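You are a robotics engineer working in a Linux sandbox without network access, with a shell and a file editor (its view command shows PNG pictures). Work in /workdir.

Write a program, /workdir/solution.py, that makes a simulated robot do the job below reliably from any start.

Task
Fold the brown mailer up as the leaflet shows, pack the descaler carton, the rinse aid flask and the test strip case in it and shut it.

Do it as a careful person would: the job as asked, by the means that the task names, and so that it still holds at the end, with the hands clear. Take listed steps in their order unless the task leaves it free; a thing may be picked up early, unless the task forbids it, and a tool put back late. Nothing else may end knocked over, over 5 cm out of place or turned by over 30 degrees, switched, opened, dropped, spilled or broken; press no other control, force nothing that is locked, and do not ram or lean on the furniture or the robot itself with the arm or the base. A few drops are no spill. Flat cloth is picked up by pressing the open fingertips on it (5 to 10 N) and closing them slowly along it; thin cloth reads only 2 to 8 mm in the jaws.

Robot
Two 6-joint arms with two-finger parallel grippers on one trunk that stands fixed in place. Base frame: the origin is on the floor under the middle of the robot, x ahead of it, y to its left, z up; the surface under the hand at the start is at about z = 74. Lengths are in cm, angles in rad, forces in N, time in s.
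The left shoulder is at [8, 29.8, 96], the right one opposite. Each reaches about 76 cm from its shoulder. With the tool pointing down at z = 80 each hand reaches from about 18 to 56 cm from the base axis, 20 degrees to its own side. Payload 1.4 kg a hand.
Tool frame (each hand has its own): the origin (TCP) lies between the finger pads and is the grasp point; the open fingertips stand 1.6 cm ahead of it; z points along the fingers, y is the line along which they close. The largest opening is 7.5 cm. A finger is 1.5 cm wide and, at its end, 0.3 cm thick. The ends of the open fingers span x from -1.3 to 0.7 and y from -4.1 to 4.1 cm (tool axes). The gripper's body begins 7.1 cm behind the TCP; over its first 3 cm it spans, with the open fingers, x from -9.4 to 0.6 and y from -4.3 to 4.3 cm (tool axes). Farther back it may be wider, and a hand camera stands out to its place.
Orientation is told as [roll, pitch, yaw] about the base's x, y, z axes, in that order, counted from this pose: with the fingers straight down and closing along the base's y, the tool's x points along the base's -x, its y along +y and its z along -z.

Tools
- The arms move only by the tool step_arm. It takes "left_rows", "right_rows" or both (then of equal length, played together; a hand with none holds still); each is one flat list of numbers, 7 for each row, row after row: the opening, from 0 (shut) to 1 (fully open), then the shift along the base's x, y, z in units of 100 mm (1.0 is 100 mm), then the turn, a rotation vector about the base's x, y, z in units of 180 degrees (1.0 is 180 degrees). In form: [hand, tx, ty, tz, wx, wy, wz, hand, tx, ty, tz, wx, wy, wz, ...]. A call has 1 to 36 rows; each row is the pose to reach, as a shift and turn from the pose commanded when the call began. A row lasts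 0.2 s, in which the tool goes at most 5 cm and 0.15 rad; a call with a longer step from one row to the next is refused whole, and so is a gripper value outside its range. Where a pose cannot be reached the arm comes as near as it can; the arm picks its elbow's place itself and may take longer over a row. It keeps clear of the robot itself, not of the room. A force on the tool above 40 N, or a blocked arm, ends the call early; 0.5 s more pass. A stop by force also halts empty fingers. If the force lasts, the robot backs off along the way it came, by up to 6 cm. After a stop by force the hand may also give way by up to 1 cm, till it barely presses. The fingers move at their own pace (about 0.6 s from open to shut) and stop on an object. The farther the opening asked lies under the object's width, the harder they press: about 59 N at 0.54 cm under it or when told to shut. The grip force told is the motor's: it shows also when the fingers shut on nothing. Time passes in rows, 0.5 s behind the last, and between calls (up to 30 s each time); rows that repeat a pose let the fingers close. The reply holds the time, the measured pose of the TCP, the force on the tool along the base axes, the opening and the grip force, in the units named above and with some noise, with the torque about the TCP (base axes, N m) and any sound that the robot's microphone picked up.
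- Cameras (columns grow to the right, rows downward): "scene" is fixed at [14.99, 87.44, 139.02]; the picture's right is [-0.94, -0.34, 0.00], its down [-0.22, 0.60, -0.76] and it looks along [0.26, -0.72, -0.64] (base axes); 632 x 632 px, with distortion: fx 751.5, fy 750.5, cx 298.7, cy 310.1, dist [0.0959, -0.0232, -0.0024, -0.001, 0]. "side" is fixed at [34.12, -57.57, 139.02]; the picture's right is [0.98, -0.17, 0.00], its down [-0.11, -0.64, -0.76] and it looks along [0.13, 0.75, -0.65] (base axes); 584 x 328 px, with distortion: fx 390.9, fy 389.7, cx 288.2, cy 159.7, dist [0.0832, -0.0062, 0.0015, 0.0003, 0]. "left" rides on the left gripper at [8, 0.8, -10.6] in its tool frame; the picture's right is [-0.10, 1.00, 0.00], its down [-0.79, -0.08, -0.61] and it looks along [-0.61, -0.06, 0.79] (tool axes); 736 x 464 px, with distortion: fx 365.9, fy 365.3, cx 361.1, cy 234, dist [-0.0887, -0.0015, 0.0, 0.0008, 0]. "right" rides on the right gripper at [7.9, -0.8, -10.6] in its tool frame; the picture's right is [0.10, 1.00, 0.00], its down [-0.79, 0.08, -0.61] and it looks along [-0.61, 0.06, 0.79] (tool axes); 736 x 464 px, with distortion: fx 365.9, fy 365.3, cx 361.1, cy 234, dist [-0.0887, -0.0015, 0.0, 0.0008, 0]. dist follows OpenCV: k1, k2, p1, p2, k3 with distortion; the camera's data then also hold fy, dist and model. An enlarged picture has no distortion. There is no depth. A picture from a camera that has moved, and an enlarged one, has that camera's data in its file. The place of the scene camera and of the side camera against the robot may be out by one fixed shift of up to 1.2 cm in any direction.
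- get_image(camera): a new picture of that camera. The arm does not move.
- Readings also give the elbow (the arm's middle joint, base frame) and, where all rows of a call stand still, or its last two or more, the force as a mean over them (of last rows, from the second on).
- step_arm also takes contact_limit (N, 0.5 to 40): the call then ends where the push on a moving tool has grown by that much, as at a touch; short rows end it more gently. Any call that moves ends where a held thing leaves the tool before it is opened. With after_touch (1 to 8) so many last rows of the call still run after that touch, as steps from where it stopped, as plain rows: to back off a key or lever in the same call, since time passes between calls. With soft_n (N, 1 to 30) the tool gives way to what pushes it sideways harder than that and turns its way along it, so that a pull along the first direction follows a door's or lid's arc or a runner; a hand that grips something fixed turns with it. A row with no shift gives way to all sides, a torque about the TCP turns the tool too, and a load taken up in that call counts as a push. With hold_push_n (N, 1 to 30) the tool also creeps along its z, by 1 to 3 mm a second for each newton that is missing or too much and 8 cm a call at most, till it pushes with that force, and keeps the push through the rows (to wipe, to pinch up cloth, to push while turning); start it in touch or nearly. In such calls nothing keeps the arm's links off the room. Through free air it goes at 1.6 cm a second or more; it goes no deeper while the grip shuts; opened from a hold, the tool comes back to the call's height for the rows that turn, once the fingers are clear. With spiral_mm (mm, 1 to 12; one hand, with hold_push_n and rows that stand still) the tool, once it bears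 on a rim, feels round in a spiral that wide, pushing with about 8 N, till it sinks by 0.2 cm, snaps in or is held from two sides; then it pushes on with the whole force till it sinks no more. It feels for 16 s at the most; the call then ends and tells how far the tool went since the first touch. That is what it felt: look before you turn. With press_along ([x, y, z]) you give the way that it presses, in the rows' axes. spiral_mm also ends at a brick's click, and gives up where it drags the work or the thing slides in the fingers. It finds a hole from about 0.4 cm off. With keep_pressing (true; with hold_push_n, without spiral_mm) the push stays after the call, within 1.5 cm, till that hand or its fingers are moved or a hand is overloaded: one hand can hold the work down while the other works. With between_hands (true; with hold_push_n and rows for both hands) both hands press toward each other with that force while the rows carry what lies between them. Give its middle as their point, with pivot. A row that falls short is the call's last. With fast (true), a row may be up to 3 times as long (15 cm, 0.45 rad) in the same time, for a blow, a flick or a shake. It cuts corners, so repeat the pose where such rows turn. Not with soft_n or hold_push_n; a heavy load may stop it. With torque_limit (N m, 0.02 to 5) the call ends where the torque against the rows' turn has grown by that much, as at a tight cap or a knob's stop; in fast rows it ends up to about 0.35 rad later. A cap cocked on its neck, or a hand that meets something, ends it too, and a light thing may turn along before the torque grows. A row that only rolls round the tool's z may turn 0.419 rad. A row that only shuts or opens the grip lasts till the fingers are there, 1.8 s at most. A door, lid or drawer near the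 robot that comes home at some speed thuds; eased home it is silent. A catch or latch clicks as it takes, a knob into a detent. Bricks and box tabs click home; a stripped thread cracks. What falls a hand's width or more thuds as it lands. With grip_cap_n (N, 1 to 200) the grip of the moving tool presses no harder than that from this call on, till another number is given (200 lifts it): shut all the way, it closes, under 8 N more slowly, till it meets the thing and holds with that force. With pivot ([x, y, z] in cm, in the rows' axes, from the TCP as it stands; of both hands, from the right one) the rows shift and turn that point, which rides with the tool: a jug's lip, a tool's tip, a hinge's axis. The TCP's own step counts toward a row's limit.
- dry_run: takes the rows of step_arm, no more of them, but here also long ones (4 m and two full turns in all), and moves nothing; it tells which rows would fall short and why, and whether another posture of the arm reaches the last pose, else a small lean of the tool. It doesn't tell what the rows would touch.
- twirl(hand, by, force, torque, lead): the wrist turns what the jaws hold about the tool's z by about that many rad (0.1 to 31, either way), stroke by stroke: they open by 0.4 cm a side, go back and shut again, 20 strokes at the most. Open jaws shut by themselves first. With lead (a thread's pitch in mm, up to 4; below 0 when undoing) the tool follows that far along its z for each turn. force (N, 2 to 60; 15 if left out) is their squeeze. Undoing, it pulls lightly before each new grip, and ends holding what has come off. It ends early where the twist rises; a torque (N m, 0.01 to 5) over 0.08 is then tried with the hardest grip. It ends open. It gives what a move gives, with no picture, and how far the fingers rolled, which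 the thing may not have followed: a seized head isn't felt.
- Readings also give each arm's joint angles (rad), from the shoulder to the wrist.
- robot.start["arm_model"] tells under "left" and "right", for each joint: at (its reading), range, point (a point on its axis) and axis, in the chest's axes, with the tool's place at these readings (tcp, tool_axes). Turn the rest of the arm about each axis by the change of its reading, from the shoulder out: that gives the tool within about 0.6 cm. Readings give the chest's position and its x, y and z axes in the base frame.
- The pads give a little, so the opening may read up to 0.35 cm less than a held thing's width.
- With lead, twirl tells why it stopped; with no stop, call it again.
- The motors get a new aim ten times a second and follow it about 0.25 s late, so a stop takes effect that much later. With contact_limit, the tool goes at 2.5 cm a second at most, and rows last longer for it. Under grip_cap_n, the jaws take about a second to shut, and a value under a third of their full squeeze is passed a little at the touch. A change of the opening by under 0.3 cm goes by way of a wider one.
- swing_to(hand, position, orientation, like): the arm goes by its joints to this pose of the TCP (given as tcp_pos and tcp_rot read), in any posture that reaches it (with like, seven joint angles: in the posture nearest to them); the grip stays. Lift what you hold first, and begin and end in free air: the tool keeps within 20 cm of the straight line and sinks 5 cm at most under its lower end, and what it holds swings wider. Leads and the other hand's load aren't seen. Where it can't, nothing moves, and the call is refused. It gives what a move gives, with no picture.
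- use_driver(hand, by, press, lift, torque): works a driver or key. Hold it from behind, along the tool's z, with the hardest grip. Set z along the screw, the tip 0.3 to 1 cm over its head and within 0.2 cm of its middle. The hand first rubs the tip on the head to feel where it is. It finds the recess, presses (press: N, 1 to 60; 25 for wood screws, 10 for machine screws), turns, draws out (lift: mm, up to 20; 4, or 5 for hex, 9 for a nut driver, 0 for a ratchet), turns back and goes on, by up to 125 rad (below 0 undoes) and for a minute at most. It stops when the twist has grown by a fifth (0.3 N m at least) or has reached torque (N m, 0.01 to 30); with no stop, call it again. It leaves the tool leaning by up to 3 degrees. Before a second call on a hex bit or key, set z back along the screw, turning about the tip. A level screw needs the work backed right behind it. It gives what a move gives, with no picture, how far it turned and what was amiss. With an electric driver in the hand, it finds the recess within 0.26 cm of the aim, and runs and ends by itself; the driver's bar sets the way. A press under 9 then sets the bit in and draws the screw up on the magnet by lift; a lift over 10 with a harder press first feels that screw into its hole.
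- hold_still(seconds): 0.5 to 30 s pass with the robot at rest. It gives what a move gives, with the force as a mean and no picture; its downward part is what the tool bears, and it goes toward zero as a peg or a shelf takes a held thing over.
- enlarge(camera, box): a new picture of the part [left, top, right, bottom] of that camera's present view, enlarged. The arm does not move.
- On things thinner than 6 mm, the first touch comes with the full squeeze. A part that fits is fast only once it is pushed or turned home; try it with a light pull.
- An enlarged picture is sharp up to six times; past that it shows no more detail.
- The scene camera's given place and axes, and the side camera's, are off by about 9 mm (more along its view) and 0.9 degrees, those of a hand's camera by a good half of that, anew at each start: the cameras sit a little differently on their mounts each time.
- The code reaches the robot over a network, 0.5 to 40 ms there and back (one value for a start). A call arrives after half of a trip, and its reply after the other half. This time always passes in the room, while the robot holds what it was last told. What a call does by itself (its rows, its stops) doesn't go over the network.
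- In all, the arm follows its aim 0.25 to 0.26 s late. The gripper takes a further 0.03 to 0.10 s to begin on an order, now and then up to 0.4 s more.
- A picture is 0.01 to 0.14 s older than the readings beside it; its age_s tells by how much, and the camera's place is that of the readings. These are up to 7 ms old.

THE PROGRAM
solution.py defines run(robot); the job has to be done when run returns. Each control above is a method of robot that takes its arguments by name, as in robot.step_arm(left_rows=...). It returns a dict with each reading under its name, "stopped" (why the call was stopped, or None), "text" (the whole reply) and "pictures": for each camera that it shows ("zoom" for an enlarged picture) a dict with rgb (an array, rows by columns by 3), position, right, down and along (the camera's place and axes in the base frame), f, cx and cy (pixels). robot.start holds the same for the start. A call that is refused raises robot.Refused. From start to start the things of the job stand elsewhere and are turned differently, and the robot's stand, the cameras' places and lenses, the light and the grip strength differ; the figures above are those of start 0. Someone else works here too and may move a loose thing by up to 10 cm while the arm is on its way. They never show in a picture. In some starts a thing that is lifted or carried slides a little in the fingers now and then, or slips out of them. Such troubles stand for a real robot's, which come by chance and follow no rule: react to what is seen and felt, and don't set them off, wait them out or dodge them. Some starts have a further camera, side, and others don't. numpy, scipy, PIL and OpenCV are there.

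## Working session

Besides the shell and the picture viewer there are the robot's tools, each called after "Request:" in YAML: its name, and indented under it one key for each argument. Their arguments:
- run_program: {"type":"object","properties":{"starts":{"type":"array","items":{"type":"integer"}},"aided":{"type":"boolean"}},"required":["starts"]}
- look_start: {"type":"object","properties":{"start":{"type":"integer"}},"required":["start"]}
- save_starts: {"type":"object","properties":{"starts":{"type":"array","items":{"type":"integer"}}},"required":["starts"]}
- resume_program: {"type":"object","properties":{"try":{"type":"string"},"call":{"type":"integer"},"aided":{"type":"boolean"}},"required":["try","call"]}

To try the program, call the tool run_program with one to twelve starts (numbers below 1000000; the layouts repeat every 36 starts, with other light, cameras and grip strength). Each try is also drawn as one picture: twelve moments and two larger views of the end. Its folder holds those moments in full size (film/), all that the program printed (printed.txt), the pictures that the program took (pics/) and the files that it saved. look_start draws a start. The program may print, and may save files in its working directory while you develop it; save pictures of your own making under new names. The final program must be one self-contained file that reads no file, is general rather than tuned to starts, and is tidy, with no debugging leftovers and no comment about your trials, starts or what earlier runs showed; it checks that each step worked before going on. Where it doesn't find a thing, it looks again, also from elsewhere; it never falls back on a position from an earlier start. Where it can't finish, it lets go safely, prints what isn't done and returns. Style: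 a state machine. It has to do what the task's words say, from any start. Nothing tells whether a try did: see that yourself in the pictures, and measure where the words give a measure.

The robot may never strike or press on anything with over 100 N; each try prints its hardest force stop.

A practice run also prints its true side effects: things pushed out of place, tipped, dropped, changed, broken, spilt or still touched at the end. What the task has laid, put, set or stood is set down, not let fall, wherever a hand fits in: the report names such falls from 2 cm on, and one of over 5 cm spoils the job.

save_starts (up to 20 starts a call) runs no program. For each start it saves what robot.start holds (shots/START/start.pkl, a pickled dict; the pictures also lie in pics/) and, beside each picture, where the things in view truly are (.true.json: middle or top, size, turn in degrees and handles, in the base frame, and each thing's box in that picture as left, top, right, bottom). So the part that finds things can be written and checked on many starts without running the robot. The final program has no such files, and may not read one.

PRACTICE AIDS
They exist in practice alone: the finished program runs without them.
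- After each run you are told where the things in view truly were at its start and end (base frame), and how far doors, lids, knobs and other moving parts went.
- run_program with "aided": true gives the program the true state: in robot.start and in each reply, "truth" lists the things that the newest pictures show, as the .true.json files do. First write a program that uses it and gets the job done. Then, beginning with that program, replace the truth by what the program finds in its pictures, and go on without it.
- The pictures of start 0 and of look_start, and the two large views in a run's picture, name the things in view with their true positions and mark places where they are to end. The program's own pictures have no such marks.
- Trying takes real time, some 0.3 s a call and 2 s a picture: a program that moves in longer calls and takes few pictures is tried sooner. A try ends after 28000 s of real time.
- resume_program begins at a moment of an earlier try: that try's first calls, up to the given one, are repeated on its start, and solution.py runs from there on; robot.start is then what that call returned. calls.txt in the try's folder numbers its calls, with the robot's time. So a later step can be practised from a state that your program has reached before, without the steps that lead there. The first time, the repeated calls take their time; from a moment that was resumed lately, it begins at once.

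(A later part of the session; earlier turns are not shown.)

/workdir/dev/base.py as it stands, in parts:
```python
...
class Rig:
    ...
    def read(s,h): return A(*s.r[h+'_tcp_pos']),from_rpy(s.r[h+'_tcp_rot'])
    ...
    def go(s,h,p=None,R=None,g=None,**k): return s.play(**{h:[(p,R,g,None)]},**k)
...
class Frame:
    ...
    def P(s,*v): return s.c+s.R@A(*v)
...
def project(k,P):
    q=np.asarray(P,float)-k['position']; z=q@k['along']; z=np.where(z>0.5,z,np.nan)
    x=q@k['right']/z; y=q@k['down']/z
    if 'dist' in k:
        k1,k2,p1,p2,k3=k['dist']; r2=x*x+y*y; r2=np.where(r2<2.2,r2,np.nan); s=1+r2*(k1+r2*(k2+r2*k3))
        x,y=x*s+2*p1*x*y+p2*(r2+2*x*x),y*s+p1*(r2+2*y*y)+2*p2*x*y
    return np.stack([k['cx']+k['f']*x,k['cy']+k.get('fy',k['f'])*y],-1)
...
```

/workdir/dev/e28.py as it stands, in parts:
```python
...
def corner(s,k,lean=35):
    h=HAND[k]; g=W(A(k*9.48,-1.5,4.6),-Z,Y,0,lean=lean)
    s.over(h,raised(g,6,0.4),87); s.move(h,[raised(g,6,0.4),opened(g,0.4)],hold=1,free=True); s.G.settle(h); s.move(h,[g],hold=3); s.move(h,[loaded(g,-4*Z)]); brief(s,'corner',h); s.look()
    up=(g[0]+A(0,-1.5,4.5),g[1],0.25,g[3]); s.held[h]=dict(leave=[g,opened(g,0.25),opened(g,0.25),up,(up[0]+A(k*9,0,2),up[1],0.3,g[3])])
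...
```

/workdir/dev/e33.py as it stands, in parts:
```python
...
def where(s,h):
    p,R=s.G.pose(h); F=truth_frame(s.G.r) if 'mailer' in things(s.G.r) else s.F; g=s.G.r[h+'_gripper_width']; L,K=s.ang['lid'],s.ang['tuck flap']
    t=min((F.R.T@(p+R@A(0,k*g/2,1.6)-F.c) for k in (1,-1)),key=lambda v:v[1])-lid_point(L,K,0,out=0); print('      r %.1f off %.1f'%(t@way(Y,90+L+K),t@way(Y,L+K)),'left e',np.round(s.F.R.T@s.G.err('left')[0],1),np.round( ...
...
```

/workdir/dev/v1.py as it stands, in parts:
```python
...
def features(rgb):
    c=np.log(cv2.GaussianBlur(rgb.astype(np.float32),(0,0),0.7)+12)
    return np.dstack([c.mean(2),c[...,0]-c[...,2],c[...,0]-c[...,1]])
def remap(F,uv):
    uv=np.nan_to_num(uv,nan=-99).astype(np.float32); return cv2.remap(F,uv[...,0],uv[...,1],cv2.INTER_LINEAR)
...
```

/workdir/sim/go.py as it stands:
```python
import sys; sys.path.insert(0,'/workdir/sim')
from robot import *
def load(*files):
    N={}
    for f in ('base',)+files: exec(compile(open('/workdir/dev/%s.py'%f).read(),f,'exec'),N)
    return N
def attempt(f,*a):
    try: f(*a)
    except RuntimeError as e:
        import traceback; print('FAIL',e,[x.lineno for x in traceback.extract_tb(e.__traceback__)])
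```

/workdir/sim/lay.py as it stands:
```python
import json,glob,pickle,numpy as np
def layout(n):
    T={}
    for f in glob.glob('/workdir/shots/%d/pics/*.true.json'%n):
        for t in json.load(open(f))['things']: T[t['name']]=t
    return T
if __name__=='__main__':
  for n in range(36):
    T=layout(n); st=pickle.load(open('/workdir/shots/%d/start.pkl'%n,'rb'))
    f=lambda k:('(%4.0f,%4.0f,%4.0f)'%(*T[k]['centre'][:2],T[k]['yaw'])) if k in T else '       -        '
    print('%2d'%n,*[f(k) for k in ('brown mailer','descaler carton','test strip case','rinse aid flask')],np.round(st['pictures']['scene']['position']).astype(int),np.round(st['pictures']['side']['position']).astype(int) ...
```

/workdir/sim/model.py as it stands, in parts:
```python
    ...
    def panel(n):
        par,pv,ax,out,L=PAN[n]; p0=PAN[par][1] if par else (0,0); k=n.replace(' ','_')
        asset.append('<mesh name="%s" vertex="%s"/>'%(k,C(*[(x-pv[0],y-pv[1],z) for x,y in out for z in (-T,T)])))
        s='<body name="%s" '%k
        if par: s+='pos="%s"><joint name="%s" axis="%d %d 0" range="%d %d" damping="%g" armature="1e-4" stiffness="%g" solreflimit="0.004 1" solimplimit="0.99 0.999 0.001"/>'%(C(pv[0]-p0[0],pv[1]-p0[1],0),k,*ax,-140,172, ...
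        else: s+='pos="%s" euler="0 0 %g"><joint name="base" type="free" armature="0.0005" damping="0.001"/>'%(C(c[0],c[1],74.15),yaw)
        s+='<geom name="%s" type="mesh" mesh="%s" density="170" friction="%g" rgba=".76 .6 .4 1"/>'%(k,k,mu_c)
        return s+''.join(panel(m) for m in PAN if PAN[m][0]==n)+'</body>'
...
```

View /workdir/view/b.png

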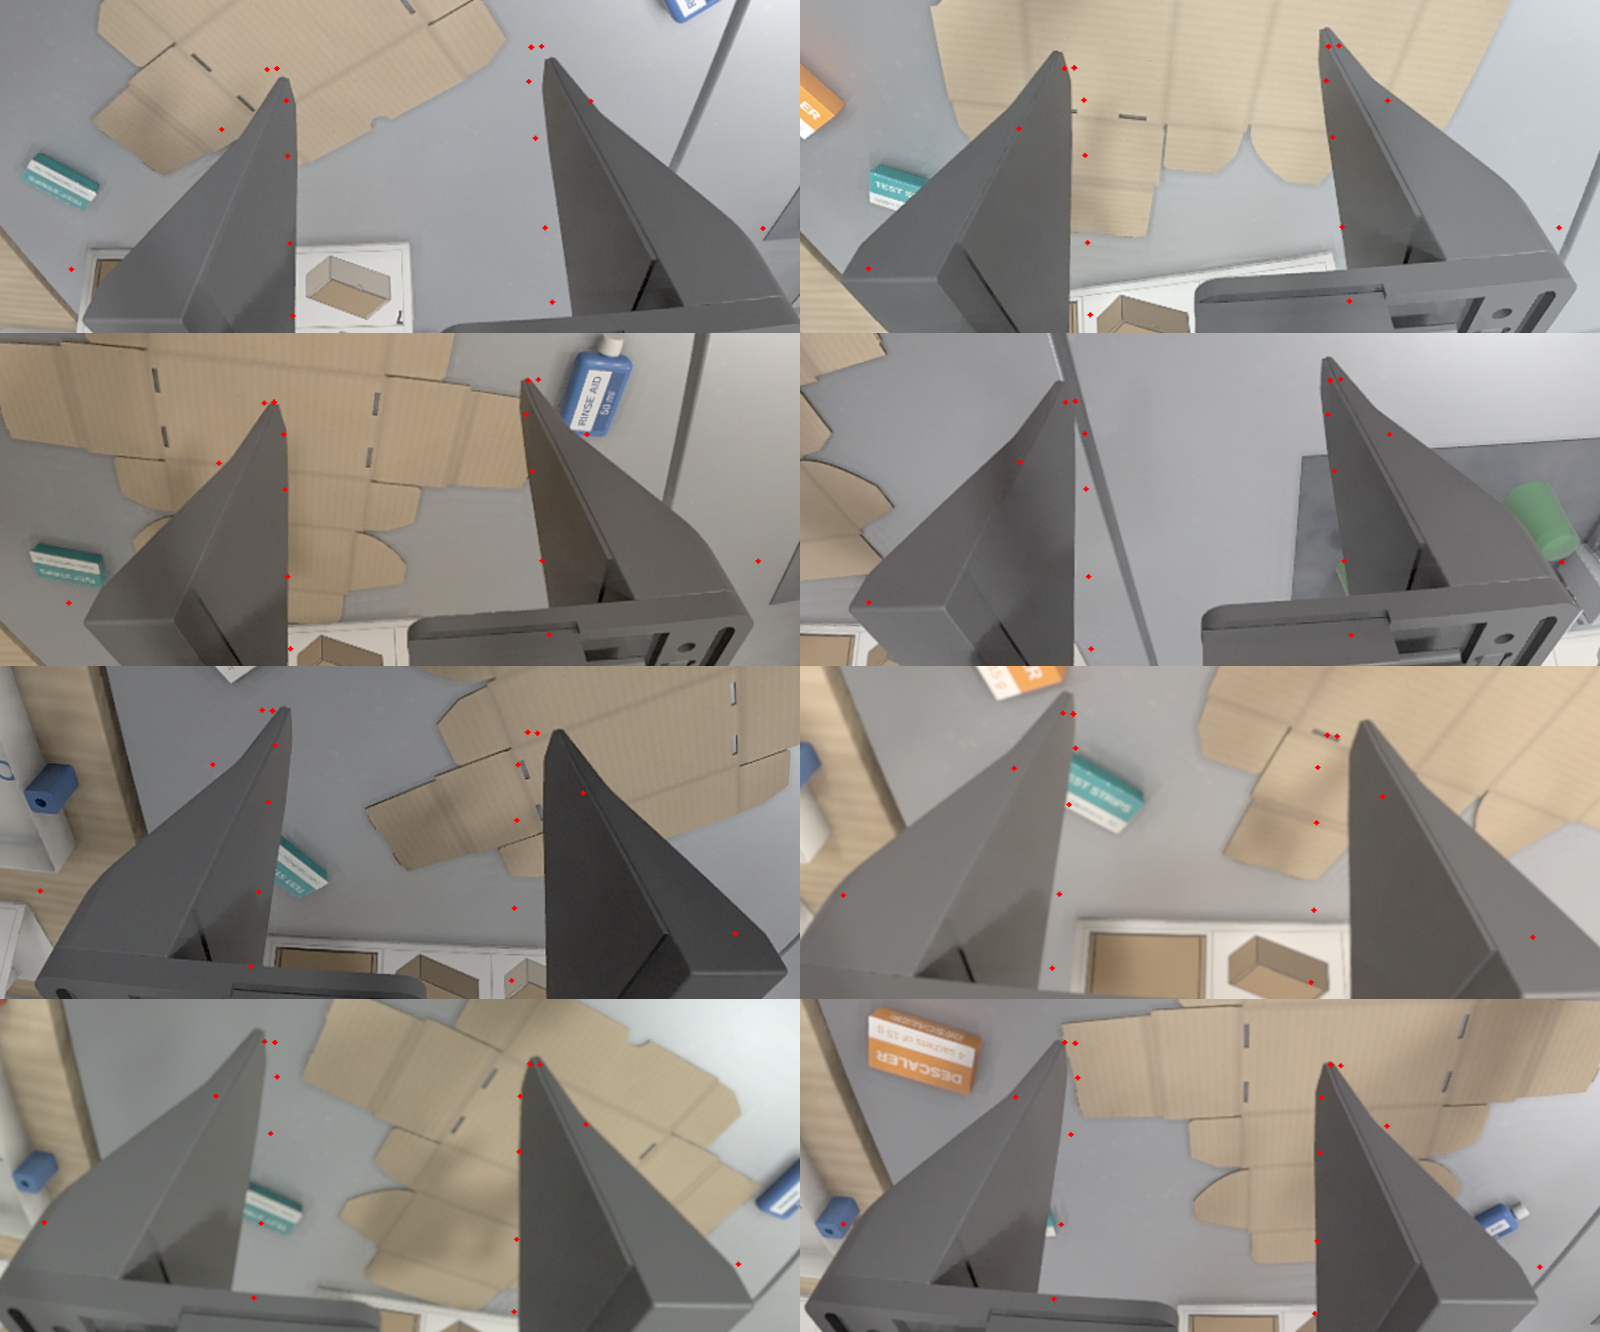

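View /workdir/view/a.png

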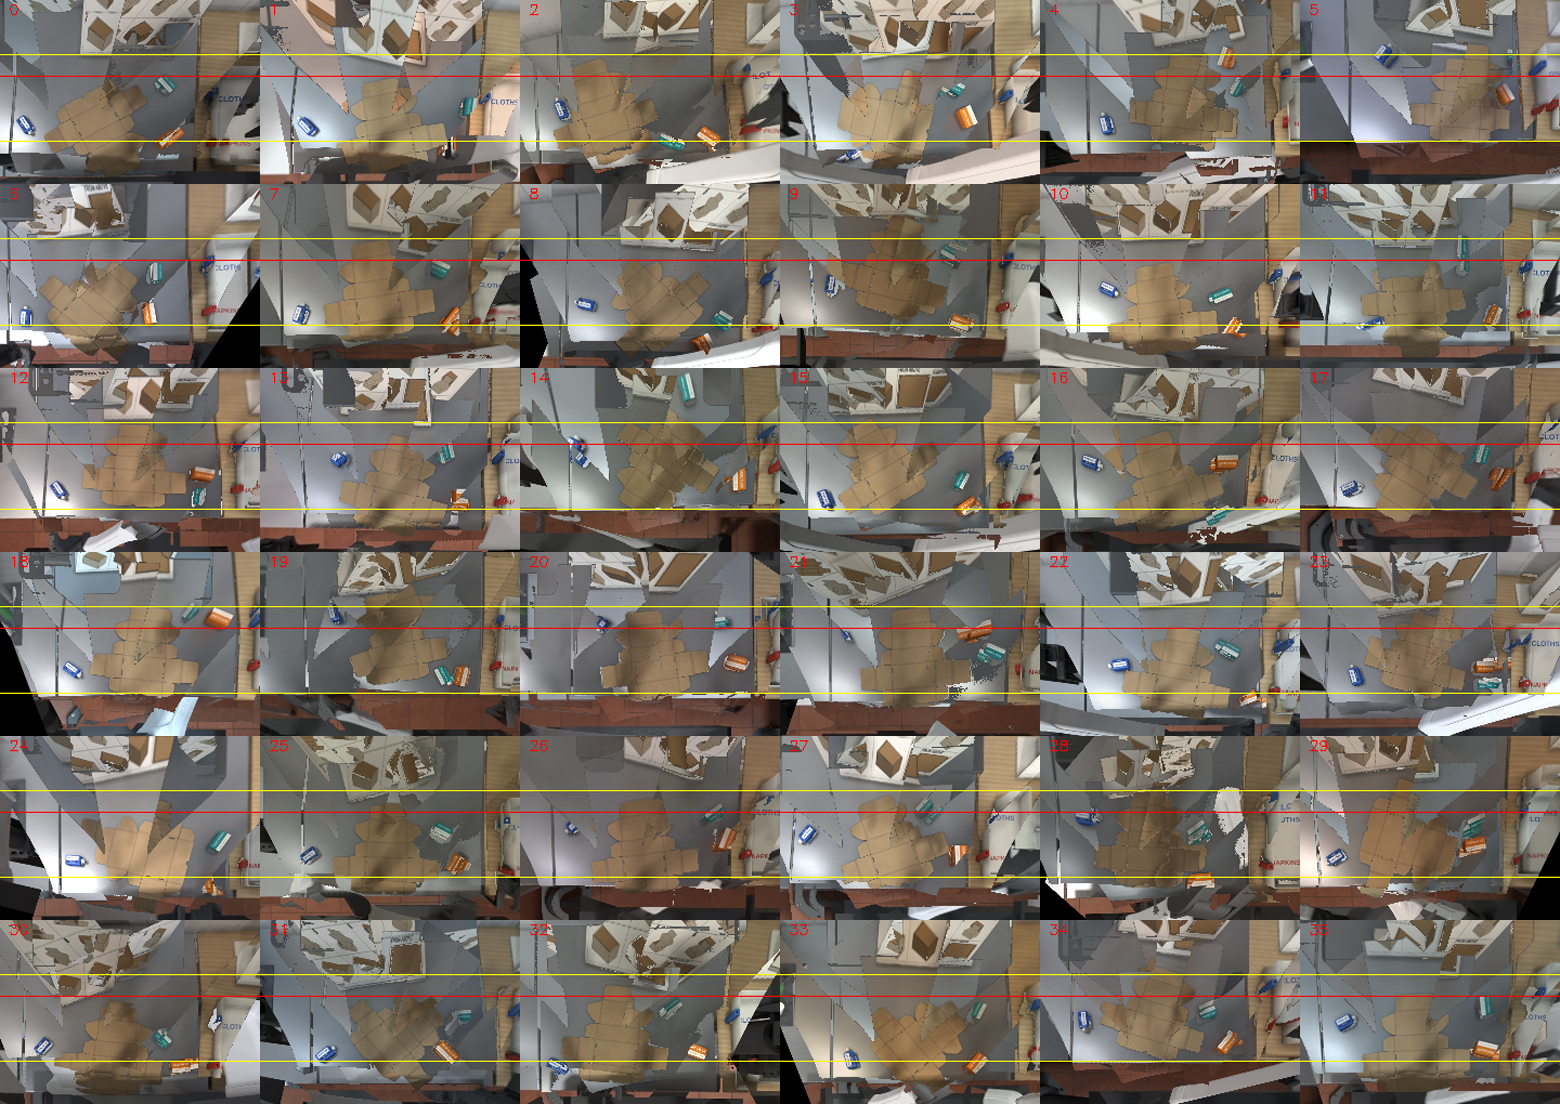

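```bash
cd /workdir
cat > /tmp/a.py <<'E'
from go import *
from lay import layout
N=load('v1'); globals().update({k:v for k,v in N.items() if k[0]!='_'})
rows=[]
for n in range(36):
    st=pickle.load(open('shots/%d/start.pkl'%n,'rb')); T=layout(n); m=T['brown mailer']; F=Frame(m['centre'],m['yaw'])
    g=np.array([[F.P(x,y,0.3) for x in np.arange(-7,7.1,1)] for y in np.arange(-10,26,1)])
    t=np.array([[F.P(k*x,y,0) for x in np.arange(18,24,1) for k in (1,-1)] for y in list(np.arange(9,26,1))+list(np.arange(-12,-8,1))])
    for c,k in st['pictures'].items():
        f=features(k['rgb']); a=remap(f,project(k,g)).reshape(-1,3); b=remap(f,project(k,t)).reshape(-1,3)
        a=a[(a[:,0]>0)&(a[:,1]>0.2)&(a[:,1]<1.2)]; b=b[(b[:,0]>4.1)&(b[:,1]<0.25)]
        if len(a)>40 and len(b)>20:
            its=[]
            for nm in ('descaler carton','test strip case','rinse aid flask'):
                if nm in T:
                    G=Frame(T[nm]['centre'],T[nm]['yaw']); p=remap(f,project(k,np.array([[G.P(x,y,1.8) for x in np.arange(-3,3.1,.5)] for y in np.arange(-2,2.1,.4)]))).reshape(-1,3)
                    p=p[p[:,0]>0]; d=p-np.median(b,0); s=np.hypot(d[:,1],d[:,2]); its.append(np.median(d[s>0.6],0) if (s>0.6).sum()>15 else np.full(3,np.nan))
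                else: its.append(np.full(3,np.nan))
            rows.append(np.r_[np.median(a,0),np.median(b,0),np.median(a,0)-np.median(b,0),(np.percentile(a,84,0)-np.percentile(a,16,0))/2,(np.percentile(b,84,0)-np.percentile(b,16,0))/2,np.ravel(its)])
R=np.array(rows); print(len(R))
for i,nm in enumerate(['card','table','diff','card sd','table sd','desc','case','flask']): print(nm,[np.nanpercentile(R[:,3*i:3*i+3],p,axis=0) for p in (0,5,50,95,100)])
st=pickle.load(open('shots/3/start.pkl','rb')); print({k:(v if k!='rgb' else v.shape) for k,v in st['pictures']['left'].items()}); print([ (k,v) for k,v in st.items() if k not in('pictures','text','arm_model')])
E
sim/run /tmp/a.py; tail -5 runs/056*/calls.txt; grep -h '!!' runs/04[5-7]*/printed.txt runs/05*/printed.txt runs/02*/printed.txt| cut -c1-330 | sort -k3 | awk '!s[substr($0,14,50)]++' | head -20
```

```text
144
card [array([4.42, 0.21, 0.04]), array([4.56, 0.32, 0.11]), array([4.77, 0.41, 0.16]), array([4.99, 0.5 , 0.21]), array([5.15, 0.59, 0.26])]
table [array([ 4.39, -0.22, -0.13]), array([ 4.44, -0.11, -0.06]), array([ 4.77, -0.01, -0.01]), array([5.16, 0.08, 0.04]), array([5.41, 0.2 , 0.1 ])]
diff [array([-0.62,  0.36,  0.14]), array([-0.38,  0.4 ,  0.15]), array([-0.  ,  0.43,  0.17]), array([0.3 , 0.45, 0.18]), array([0.61, 0.46, 0.19])]
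card sd [array([0.05, 0.01, 0.  ]), array([0.06, 0.01, 0.  ]), array([0.11, 0.01, 0.01]), array([0.23, 0.02, 0.01]), array([0.32, 0.03, 0.01])]
table sd [array([0.03, 0.  , 0.  ]), array([0.07, 0.01, 0.01]), array([0.19, 0.02, 0.01]), array([0.38, 0.05, 0.02]), array([0.55, 0.08, 0.04])]
desc [array([-0.8 ,  0.66,  0.35]), array([-0.61,  0.71,  0.37]), array([-0.2 ,  1.09,  0.49]), array([0.22, 1.55, 0.59]), array([0.42, 1.66, 0.61])]
case [array([-1.07, -1.  , -1.  ]), array([-0.84, -0.86, -0.86]), array([-0.35, -0.63, -0.64]), array([-0.06, -0.48, -0.49]), array([ 0.21, -0.44, -0.46])]
flask [array([-1.14, -1.  , -0.46]), array([-0.9 , -0.95, -0.41]), array([-0.18, -0.82, -0.33]), array([ 0.09, -0.68, -0.26]), array([ 0.39, -0.64, -0.23])]
{'position': array([ 22.9 ,  13.29, 105.82]), 'right': array([ 0.11,  0.99, -0.01]), 'down': array([ 0.79, -0.08,  0.61]), 'along': array([ 0.61, -0.08, -0.79]), 'f': 365.9, 'cx': 361.1, 'cy': 234.0, 'fy': 365.3, 'dist': array([-0.09, -0.  ,  0.  ,  0.  ,  0.  ]), 'model': 'radial', 'age_s': 0.024, 'rgb': (464, 736, 3)}
[('stopped', None), ('t', 0.0), ('left_tcp_pos', [30.83, 12.27, 95.19]), ('left_tcp_rot', [-0.014, 0.003, -0.012]), ('left_force', [0.6, -0.6, 0.6]), ('left_torque', [-0.01, -0.01, 0.0]), ('left_gripper_width', 7.49), ('left_gripper_force', 0.2), ('left_joint angles', [0.541, 0.267, 0.0, 1.634, 1.237, 1.559, 0.529]), ('left_elbow', [13.81, 25.41, 121.65]), ('right_tcp_pos', [31.64, -10.13, 95.24]), ('right_tcp_rot', [0.012, 0.0, 0.007]), ('right_force', [-0.2, -0.2, -0.3]), ('right_torque', [0.0, 0.03, 0.0]), ('right_gripper_width', 7.51), ('right_gripper_force', 0.0), ('right_joint angles', [0.579, 0.335, 0.0, 1.541, 1.257, 1.56, 0.572]), ('right_elbow', [14.74, -24.09, 121.0]), ('chest position', [0.01, -0.01, 95.99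]), ('chest axes', [[1.0, 0.0, 0.0], [0.0, 1.0, 0.0], [0.0, 0.0, 1.0]])]
532 822.9 s hold_still
533 822.9 s get_image
534 822.9 s enlarge
535 823.0 s get_image
536 823.0 s enlarge
  !! 669.1 heard: click, click
  !! 655.3 left hand out of reach, approached as far as the arm can: row 1 (row 1: the arm would meet the other arm; short by 1.0 cm and 0.105 rad)
  !! 656.0 stopped in row 1 (left hand): the force on the tool passed its limit at 40 N (the readings are from after the stop); the commanded pose is now the measured one
  !! 643.5 stopped in row 2 (left hand): the held thing left the tool; the commanded pose is now the measured one
  !! 520.1 stopped in row 4 (right hand): the held thing left the tool; the commanded pose is now the measured one
```

```bash
mkdir -p /workdir/src; cd /workdir/src; cat > a_geo.py <<'E'
"""Folds the flat mailer, packs the three items and shuts the lid.

The program is a state machine (class Job).  Each state looks at the mailer with
a hand camera, does one fold, looks again and names the state that comes next.

Lengths are in cm, forces in N, torques in N m.  Joint angles are in rad, all
other angles in degrees.  The mailer's own frame has its origin on the table under
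the middle of the base panel, x toward the right wall and y toward the lid.
"""
from itertools import product

import cv2
import numpy as np
from scipy.optimize import least_squares
from scipy.spatial.transform import Rotation

# ------------------------------------------------------------------ geometry

DEG = np.pi / 180
TABLE = 74.0
X, Y, Z = np.eye(3)
DOWN = np.diag([-1.0, 1.0, -1.0])


class Setback(Exception):
    """A step did not go as planned; the state machine looks again and carries on."""


def vec(*values):
    return np.array(values, float)


def norm(v):
    return float(np.linalg.norm(v))


def sin(angle):
    return np.sin(angle * DEG)


def cos(angle):
    return np.cos(angle * DEG)


def wrap(angle):
    return (angle + 180) % 360 - 180


def cross(a, b):
    return vec(a[1] * b[2] - a[2] * b[1], a[2] * b[0] - a[0] * b[2], a[0] * b[1] - a[1] * b[0])


def turn(axis, angle=1.0):
    """The matrix of a turn by angle * |axis| degrees about the axis."""
    return cv2.Rodrigues(np.asarray(axis, float) * (angle * DEG))[0]


def turn_of(matrix):
    """A matrix's turn as a vector in degrees."""
    return Rotation.from_matrix(matrix).as_rotvec() / DEG


def way(outward, angle):
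    """The direction that rises by the angle from a level one."""
    return outward * cos(angle) + Z * sin(angle)


def aim(fingers, tail):
    """Tool axes with z along `fingers` and the gripper's long side (-x) toward `tail`."""
    z = fingers / norm(fingers)
    x = z * (tail @ z) - tail
    x = x / norm(x)
    return np.array([x, cross(z, x), z]).T


class Pose:
    """A hand's place, its axes, its opening, and the force and torque it is to exert."""

    def __init__(self, place, axes, width=0.0, force=(0, 0, 0), torque=(0, 0, 0)):
        self.place = np.asarray(place, float)
        self.axes = axes
        self.width = width
        self.force = np.asarray(force, float)
        self.torque = np.asarray(torque, float)

    def opened(self, width):
        return Pose(self.place, self.axes, width, self.force, self.torque)

    def loaded(self, force=(0, 0, 0), at=None, torque=(0, 0, 0)):
        lever = np.zeros(3) if at is None else (at - self.place) / 100
        return Pose(self.place, self.axes, self.width, force, cross(lever, force) + torque)

    def shifted(self, by):
        return Pose(self.place + by, self.axes, self.width)

    def raised(self, by):
        return self.shifted(by * Z)

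    def drawn(self, by):
        return self.shifted(-by * self.axes[:, 2])

    def turned(self, matrix, about=0.0, shift=0.0):
        place = about + matrix @ (self.place - about) + shift
        return Pose(place, matrix @ self.axes, self.width, matrix @ self.force, matrix @ self.torque)

    def toward(self, other, part):
        def mix(a, b):
            return a + (b - a) * part
        axes = turn(turn_of(other.axes @ self.axes.T), part) @ self.axes
        return Pose(mix(self.place, other.place), axes, mix(self.width, other.width),
                    mix(self.force, other.force), mix(self.torque, other.torque))


def tips_at(point, fingers, tail, width=0.0, force=(0, 0, 0), jaw=None, lean=0.0):
    """The pose that puts the fingertips at a point.

    With `jaw`, the tip of the finger on that side goes there.  `lean` lifts the
    gripper's long side, so that the tips rest on their other corner.
    """
    axes = aim(fingers, tail) @ turn(Y, -lean)
    side = 0.0 if jaw is None else np.sign(axes[:, 1] @ jaw) * width / 2
    tip = vec(0.6 * min(1.0, max(-1.0, lean / 8)), side, 1.6)
    return Pose(point - axes @ tip, axes, width).loaded(force, at=point)


class Frame:
    """A place on the table and a turn about the vertical."""

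    def __init__(self, x, y, yaw):
        self.origin = vec(x, y, TABLE)
        self.yaw = wrap(yaw)
        self.axes = turn(Z, yaw)

    def points(self, local):
        return self.origin + np.asarray(local, float) @ self.axes.T

    def local(self, points):
        return (points - self.origin) @ self.axes

    def pose(self, local):
        return local.turned(self.axes, shift=self.origin)

    def poses(self, path):
        return [self.pose(local) for local in path]

    def local_pose(self, pose):
        return pose.turned(self.axes.T, self.origin, -self.origin)

    def toward(self, other, part):
        x, y, _ = self.origin + (other.origin - self.origin) * part
        return Frame(x, y, self.yaw + wrap(other.yaw - self.yaw) * part)


# -------------------------------------------------------------------- mailer

HANDS = ('left', 'right')
OTHER = {'left': 'right', 'right': 'left'}
SIGN = {'left': -1, 'right': 1}
CARD = 0.3
WALL = 6.91
HALF_DEPTH = 5.39
LID_DEPTH = 10.46


def flipped(outline, sx=1, sy=1):
    points = [(sx * x, sy * y) for x, y in outline]
    return points if sx * sy > 0 else points[::-1]


def symmetric(outline):
    return outline + flipped(outline, -1)


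def blank_panels():
    """Each panel's parent, a point on its crease, the crease's axis and its flat outline."""
    ear = [(9.49, 5.68), (14.2, 5.68), (14.62, 6.08), (14.62, 10.5), (12.1, 11.95), (9.49, 12.18)]
    wing = [(8.72, 12.57), (9.9, 12.7), (11.0, 13.1), (12.9, 14.6), (14.7, 16.85), (14.72, 19.9), (8.72, 22.05)]
    outer = [(9.82, -5.5), (16.73, -5.5), (16.73, 5.5), (9.82, 5.5)]
    top = [(16.73, -5.13), (17.41, -5.13), (17.41, 5.13), (16.73, 5.13)]
    inner = [(17.41, -5.13), (24.3, -4.82), (24.3, 4.82), (17.41, 5.13)]
    panels = {
        'base': (None, 0 * X, X, symmetric([(9.82, -5.39), (9.82, 5.39)])),
        'front': ('base', -5.39 * Y, -X, symmetric([(9.49, -12.3), (9.49, -5.39)])),
        'back': ('base', 5.39 * Y, X, symmetric([(9.49, 5.39), (9.49, 12.3)])),
        'lid': ('back', 12.3 * Y, X, symmetric([(8.72, 12.3), (8.72, 22.76)])),
        'tuck': ('lid', 22.76 * Y, X, symmetric([(8.35, 22.76), (8.35, 26.6), (7.6, 28.3), (5.9, 29.0)])),
    }
    for side, k in SIGN.items():
        panels[side + ' front ear'] = ('front', k * 9.49 * X, -k * Y, flipped(ear, k, -1))
        panels[side + ' back ear'] = ('back', k * 9.49 * X, -k * Y, flipped(ear, k))
        panels[side + ' wing'] = ('lid', k * 8.72 * X, -k * Y, flipped(wing, k))
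        panels[side + ' outer'] = ('base', k * 9.82 * X, -k * Y, flipped(outer, k))
        panels[side + ' top'] = (side + ' outer', k * 16.73 * X, -k * Y, flipped(top, k))
        panels[side + ' inner'] = (side + ' top', k * 17.41 * X, -k * Y, flipped(inner, k))
    return panels


PANELS = blank_panels()
NAMES = list(PANELS)
INDEX = {name: i for i, name in enumerate(NAMES)}
PARENT = [INDEX.get(panel[0], -1) for panel in PANELS.values()]
OUTLINES = [np.array(panel[3]) for panel in PANELS.values()]


def panel_borders():
    """For each panel, rows (a, b, c) such that a x + b y + c is the distance outside a border."""
    borders = np.tile(vec(0, 0, -99), (len(NAMES), 8, 1))
    for i, outline in enumerate(OUTLINES):
        along = np.roll(outline, -1, axis=0) - outline
        outward = along[:, ::-1] * (1, -1) / np.linalg.norm(along, axis=1)[:, None]
        borders[i, :len(outline)] = np.c_[outward, -(outward * outline).sum(1)]
    return borders


def panel_lineage():
    """Entry [i, j] is true where panel i turns with the crease of panel j."""
    lineage = np.eye(len(NAMES), dtype=bool)
    for i in range(1, len(NAMES)):
        lineage[i] |= lineage[PARENT[i]]
    return lineage


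BORDERS = panel_borders()
LINEAGE = panel_lineage()


class Mailer:
    """The mailer's place and the angle of each crease, with its panels in the base frame."""

    def __init__(self, frame, angles=None):
        self.frame = frame
        self.angles = np.zeros(len(NAMES)) if angles is None else np.array(angles, float)
        self.axes = np.empty((len(NAMES), 3, 3))
        self.origins = np.empty((len(NAMES), 3))
        self.axes[0], self.origins[0] = frame.axes, frame.origin + CARD / 2 * Z
        for i in range(1, len(NAMES)):
            _, pivot, axis, _ = PANELS[NAMES[i]]
            fold = turn(axis, self.angles[i])
            self.axes[i] = self.axes[PARENT[i]] @ fold
            self.origins[i] = self.origins[PARENT[i]] + self.axes[PARENT[i]] @ (pivot - fold @ pivot)

    def __getitem__(self, name):
        return self.angles[INDEX[name]]

    def folded(self, changes):
        angles = self.angles.copy()
        for name, angle in changes.items():
            angles[INDEX[name]] = angle
        return Mailer(self.frame, angles)

    def moved(self, frame):
        return Mailer(frame, self.angles)

    def corners(self, i):
        return self.origins[i] + OUTLINES[i] @ self.axes[i, :, :2].T

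    def in_panels(self, points):
        """The points in each panel's own axes: panels by points by 3."""
        return (points[None] - self.origins[:, None]) @ self.axes

    def distances(self, points):
        """The distance of each point from each panel."""
        local = self.in_panels(points)
        return np.hypot(np.maximum(outside_borders(local), 0), local[..., 2]) - CARD / 2

    def hides(self, eye, points):
        """Whether a panel lies between the eye and each point."""
        start, end = self.in_panels(eye[None]), self.in_panels(points)
        through = (start[..., 2] * end[..., 2] < 0) & (np.abs(end[..., 2]) > CARD * 0.6)
        part = start[..., 2] / np.where(through, start[..., 2] - end[..., 2], 1.0)
        return (through & (outside_borders(start + (end - start) * part[..., None]) < 0.1)).any(0)


def outside_borders(local):
    return (local[..., :2] @ BORDERS[..., :2].transpose(0, 2, 1) + BORDERS[:, None, :, 2]).max(-1)


E
cat > b_kin.py <<'E'
# ---------------------------------------------------------------- kinematics

LOWER = vec(-2.58, -1.53, 0.04, -1.535, 0.04, -2.058)
UPPER = vec(3.01, 2.05, 3.05, 1.535, 3.10, 2.058)
UPPER_ARM, FOREARM, WRIST = 26.4, np.hypot(24.5, 6.0), 7.4
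ELBOW_SET = np.arctan2(6.0, 24.5)
WRIST_TO_TCP = vec(4.4, 0, 16.63)
STIFFNESS = vec(80, 80, 80, 10, 10, 10)
FULL_WIDTH = 7.5


def arm_base(hand):
    return vec(6, -30 * SIGN[hand], 96)


def wrist_axes(swing, pitch, tilt):
    return turn(Z, swing / DEG) @ turn(Y, pitch / DEG) @ turn(X, tilt / DEG) @ DOWN


def joints_for(hand, pose):
    """The six joint angles that give the pose, or None if it is too far away."""
    k = SIGN[hand]
    wrist = pose.place - pose.axes @ WRIST_TO_TCP - arm_base(hand)
    swing = np.arctan2(wrist[1], wrist[0])
    ahead, fingers = vec(np.cos(swing), np.sin(swing), 0), pose.axes[:, 2]
    tilt = np.arcsin(max(-1.0, min(1.0, ahead[0] * fingers[1] - ahead[1] * fingers[0])))
    pitch = np.arctan2(-(fingers @ ahead), -fingers[2])
    out = np.hypot(wrist[0], wrist[1]) - 2 + WRIST * np.sin(pitch)
    up = wrist[2] + WRIST * np.cos(pitch)
    span = np.hypot(out, up)
    spread = (span ** 2 + UPPER_ARM ** 2 - FOREARM ** 2) / (2 * span * UPPER_ARM)
    if abs(spread) > 1:
        return None
    shoulder = np.arctan2(out, up) - np.arccos(spread)
    forearm = np.arctan2(out - UPPER_ARM * np.sin(shoulder), up - UPPER_ARM * np.cos(shoulder))
    elbow = (forearm + ELBOW_SET - shoulder) % (2 * np.pi)
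    roll = wrist_axes(swing, pitch, tilt).T @ pose.axes[:, 0]
    return vec(k * swing, shoulder, elbow, pitch + np.pi - shoulder - elbow,
               np.pi / 2 - k * tilt, k * np.arctan2(roll[1], roll[0]))


def arm_points(hand, q):
    """Shoulder, elbow, end of the forearm and wrist, and a function for directions in the arm's plane."""
    ahead = vec(np.cos(q[0]), SIGN[hand] * np.sin(q[0]), 0)

    def direction(angle):
        return ahead * np.sin(angle) + Z * np.cos(angle)

    shoulder = arm_base(hand) + 2 * ahead
    elbow = shoulder + UPPER_ARM * direction(q[1])
    fore = elbow + FOREARM * direction(q[1] + q[2] - ELBOW_SET)
    return shoulder, elbow, fore, fore + WRIST * direction(q[1] + q[2] + q[3]), direction


def pose_at(hand, q, width=0.0):
    k = SIGN[hand]
    axes = wrist_axes(k * q[0], q[1] + q[2] + q[3] - np.pi, k * (np.pi / 2 - q[4])) @ turn(Z, k * q[5] / DEG)
    return Pose(arm_points(hand, q)[3] + axes @ WRIST_TO_TCP, axes, width)


def joint_torques(hand, q, pose):
    """The joint torques that exert the pose's force and torque."""
    k = SIGN[hand]
    shoulder, elbow, fore, wrist, direction = arm_points(hand, q)
    across = cross(Z, direction(np.pi / 2))
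    tilt_axis = -k * direction(q[1] + q[2] + q[3] - np.pi / 2)
    joints = ((arm_base(hand), k * Z), (shoulder, across), (elbow, across), (fore, across),
              (wrist, tilt_axis), (wrist, k * pose.axes[:, 2]))
    return vec(*(axis @ (cross((pose.place - point) / 100, pose.force) + pose.torque) for point, axis in joints))


def joint_room(q):
    """How far the joints are from their limits, and the arm from being stretched out."""
    if q is None:
        return -9.0
    return min((q - LOWER).min(), (UPPER - q).min(), (q[2] - ELBOW_SET - 0.3) / 2)


FINGER_BALLS = np.array([(-0.2, 0.2, 0.7, 0.9), (-1.2, 0.3, -1.7, 1.8), (-1.4, 0.9, -4.6, 2.2),
                         (-5, 0.7, -5, 1.8), (-8, 0.3, -6, 1.5)])
BODY_BALLS = np.array([(x, y, -8, 2.0) for x in (-1, -7.8) for y in (-2.8, 0, 2.8)]
                      + [(-4.4, y, -8.8, 2.2) for y in (-3.4, 3.4)]
                      + [(-4.4, 0, z, 3.3) for z in (-11.5, -15.5, -19)]
                      + [(1, 0, -13, 1), (4.5, 0, -12.5, 1), (8.5, 0, -11.3, 1.9)])
FINGERS = 2 * len(FINGER_BALLS)


def balls(hand, pose, q=None):
    """Rows (x, y, z, radius) of balls that fill the fingers, the hand and the arm."""
    q = joints_for(hand, pose) if q is None else q
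    finger = FINGER_BALLS + (0, pose.width / 2, 0, 0)
    tool = np.vstack([finger, finger * (1, -1, 1, 1), BODY_BALLS])
    tool[:, :3] = pose.place + tool[:, :3] @ pose.axes.T
    shoulder, elbow, fore, wrist, direction = arm_points(hand, q)
    knee = elbow + 6 * direction(q[1] + q[2] - np.pi / 2)
    arm = [(*(wrist + 4.5 * direction(q[1] + q[2] + q[3] - np.pi / 2)), 3.8), (*fore, 4.6)]
    arm += [(*(knee + (fore - knee) * part), 4.0) for part in (0.82, 0.65, 0.45, 0.25, 0.05)]
    arm += [(*(shoulder + (elbow - shoulder) * part), 4.6) for part in (1.0, 0.75, 0.5)]
    return np.vstack([tool, arm])


def gap(these, those):
    apart = np.linalg.norm(these[:, None, :3] - those[None, :, :3], axis=2)
    return (apart - these[:, None, 3] - those[None, :, 3]).min()


def stand_room(body):
    """The balls' clearance from the robot's own platform and, fingers apart, from the table."""
    low = body[:-3]
    platform = np.hypot(np.maximum(low[:, 0] - 15, 0), np.maximum(low[:, 2] - 89, 0)) - low[:, 3]
    return min(platform.min(), (body[FINGERS:, 2] - body[FINGERS:, 3]).min() - TABLE)


def ease(hand, path):
    """How easily the hand follows the path (it can if above 0), and the balls that it sweeps."""
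    worst, swept = 1.0, []
    for pose in path:
        q = joints_for(hand, pose)
        worst = min(worst, (joint_room(q) - 0.03) / 0.25)
        if worst < 0:
            return worst - 1, None
        swept.append(balls(hand, pose, q))
        worst = min(worst, (stand_room(swept[-1]) - 0.8) / 3)
    return worst, np.vstack(swept)


E
cat > /workdir/dev/ld.py <<'E'
"""loads the src files into one namespace"""
import glob,os,sys,pickle,json,time
import numpy as np
np.set_printoptions(precision=2,suppress=True,linewidth=170)
def src(*extra,upto='z'):
    N={'__name__':'solution'}
    for f in sorted(glob.glob('/workdir/src/*.py')):
        if os.path.basename(f)[0]<=upto: exec(compile(open(f).read(),f,'exec'),N)
    for f in extra: exec(compile(open('/workdir/dev/%s.py'%f).read(),f,'exec'),N)
    return N
def start(n): return pickle.load(open('/workdir/shots/%d/start.pkl'%n,'rb'))
E
cd /workdir; cat > /tmp/a.py <<'E'
from ld import *
import go
O=go.load(); N=src(); globals().update({k:v for k,v in N.items() if k[0]!='_'})
rng=np.random.default_rng(0); e=0;e2=0;e3=0;e4=0
for i in range(200):
    h=HANDS[i%2]; q=vec(0.3,0.6,1.5,0.5,1.5,0)+rng.normal(size=6)*0.3; P=pose_at(h,q); p,R=O['fk'](h,q)
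    e=max(e,norm(p-P.place),norm(R-P.axes)); e2=max(e2,norm(joints_for(h,P)-q))
    f=rng.normal(size=3); m=rng.normal(size=3); e3=max(e3,norm(joint_torques(h,q,P.loaded(f,torque=m))-O['jac'](h,q).T@vec(*f/100,*m)))
print(e,e2,e3)
t=time.time()
for i in range(1000): ease(h,[P])
print(time.time()-t)
for n in range(0,36,5):
    st=start(n)
    for h in HANDS:
        P=pose_at(h,np.delete(st[h+'_joint angles'],2)); k=st['pictures'][h]
        print(n,h,P.place-st[h+'_tcp_pos'],P.axes.T@(k['position']-P.place),st['chest position'])
E
sim/run /tmp/a.py
```

```text
3.197442310920451e-14 4.01411863738106e-15 1.2292788719196538e-05
0.10288286209106445
0 left [ 0.   -0.02 -0.  ] [  7.97   0.75 -10.62] [-0.01, 0.01, 95.99]
0 right [-0.01 -0.01  0.05] [  7.88  -0.69 -10.58] [-0.01, 0.01, 95.99]
5 left [-0.01 -0.   -0.01] [  7.92   0.81 -10.62] [-0.0, 0.0, 96.01]
5 right [-0.   -0.01 -0.01] [  7.96  -0.86 -10.62] [-0.0, 0.0, 96.01]
10 left [ 0.   -0.05  0.05] [  7.92   0.8  -10.57] [-0.02, -0.02, 96.0]
10 right [-0.05  0.01 -0.03] [  8.02  -0.77 -10.63] [-0.02, -0.02, 96.0]
15 left [ 0.01  0.02 -0.03] [  7.97   0.79 -10.64] [-0.02, -0.01, 96.0]
15 right [-0.01  0.   -0.02] [  7.91  -0.8  -10.63] [-0.02, -0.01, 96.0]
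20 left [ 0.    0.03 -0.03] [  7.96   0.75 -10.62] [-0.0, -0.01, 96.01]
20 right [-0.02 -0.01  0.  ] [  7.85  -0.77 -10.59] [-0.0, -0.01, 96.01]
25 left [-0.01  0.02  0.03] [  7.93   0.76 -10.59] [-0.0, 0.0, 96.02]
25 right [-0.01 -0.    0.01] [  8.06  -0.75 -10.6 ] [-0.0, 0.0, 96.02]
30 left [-0.02 -0.01 -0.  ] [  7.97   0.8  -10.6 ] [-0.01, 0.01, 95.98]
30 right [-0.02  0.02 -0.02] [  7.94  -0.89 -10.63] [-0.01, 0.01, 95.98]
35 left [-0.01 -0.    0.01] [  7.95   0.79 -10.57] [-0.01, 0.0, 96.01]
35 right [-0.01 -0.05 -0.  ] [  7.94  -0.83 -10.6 ] [-0.01, 0.0, 96.01]
```

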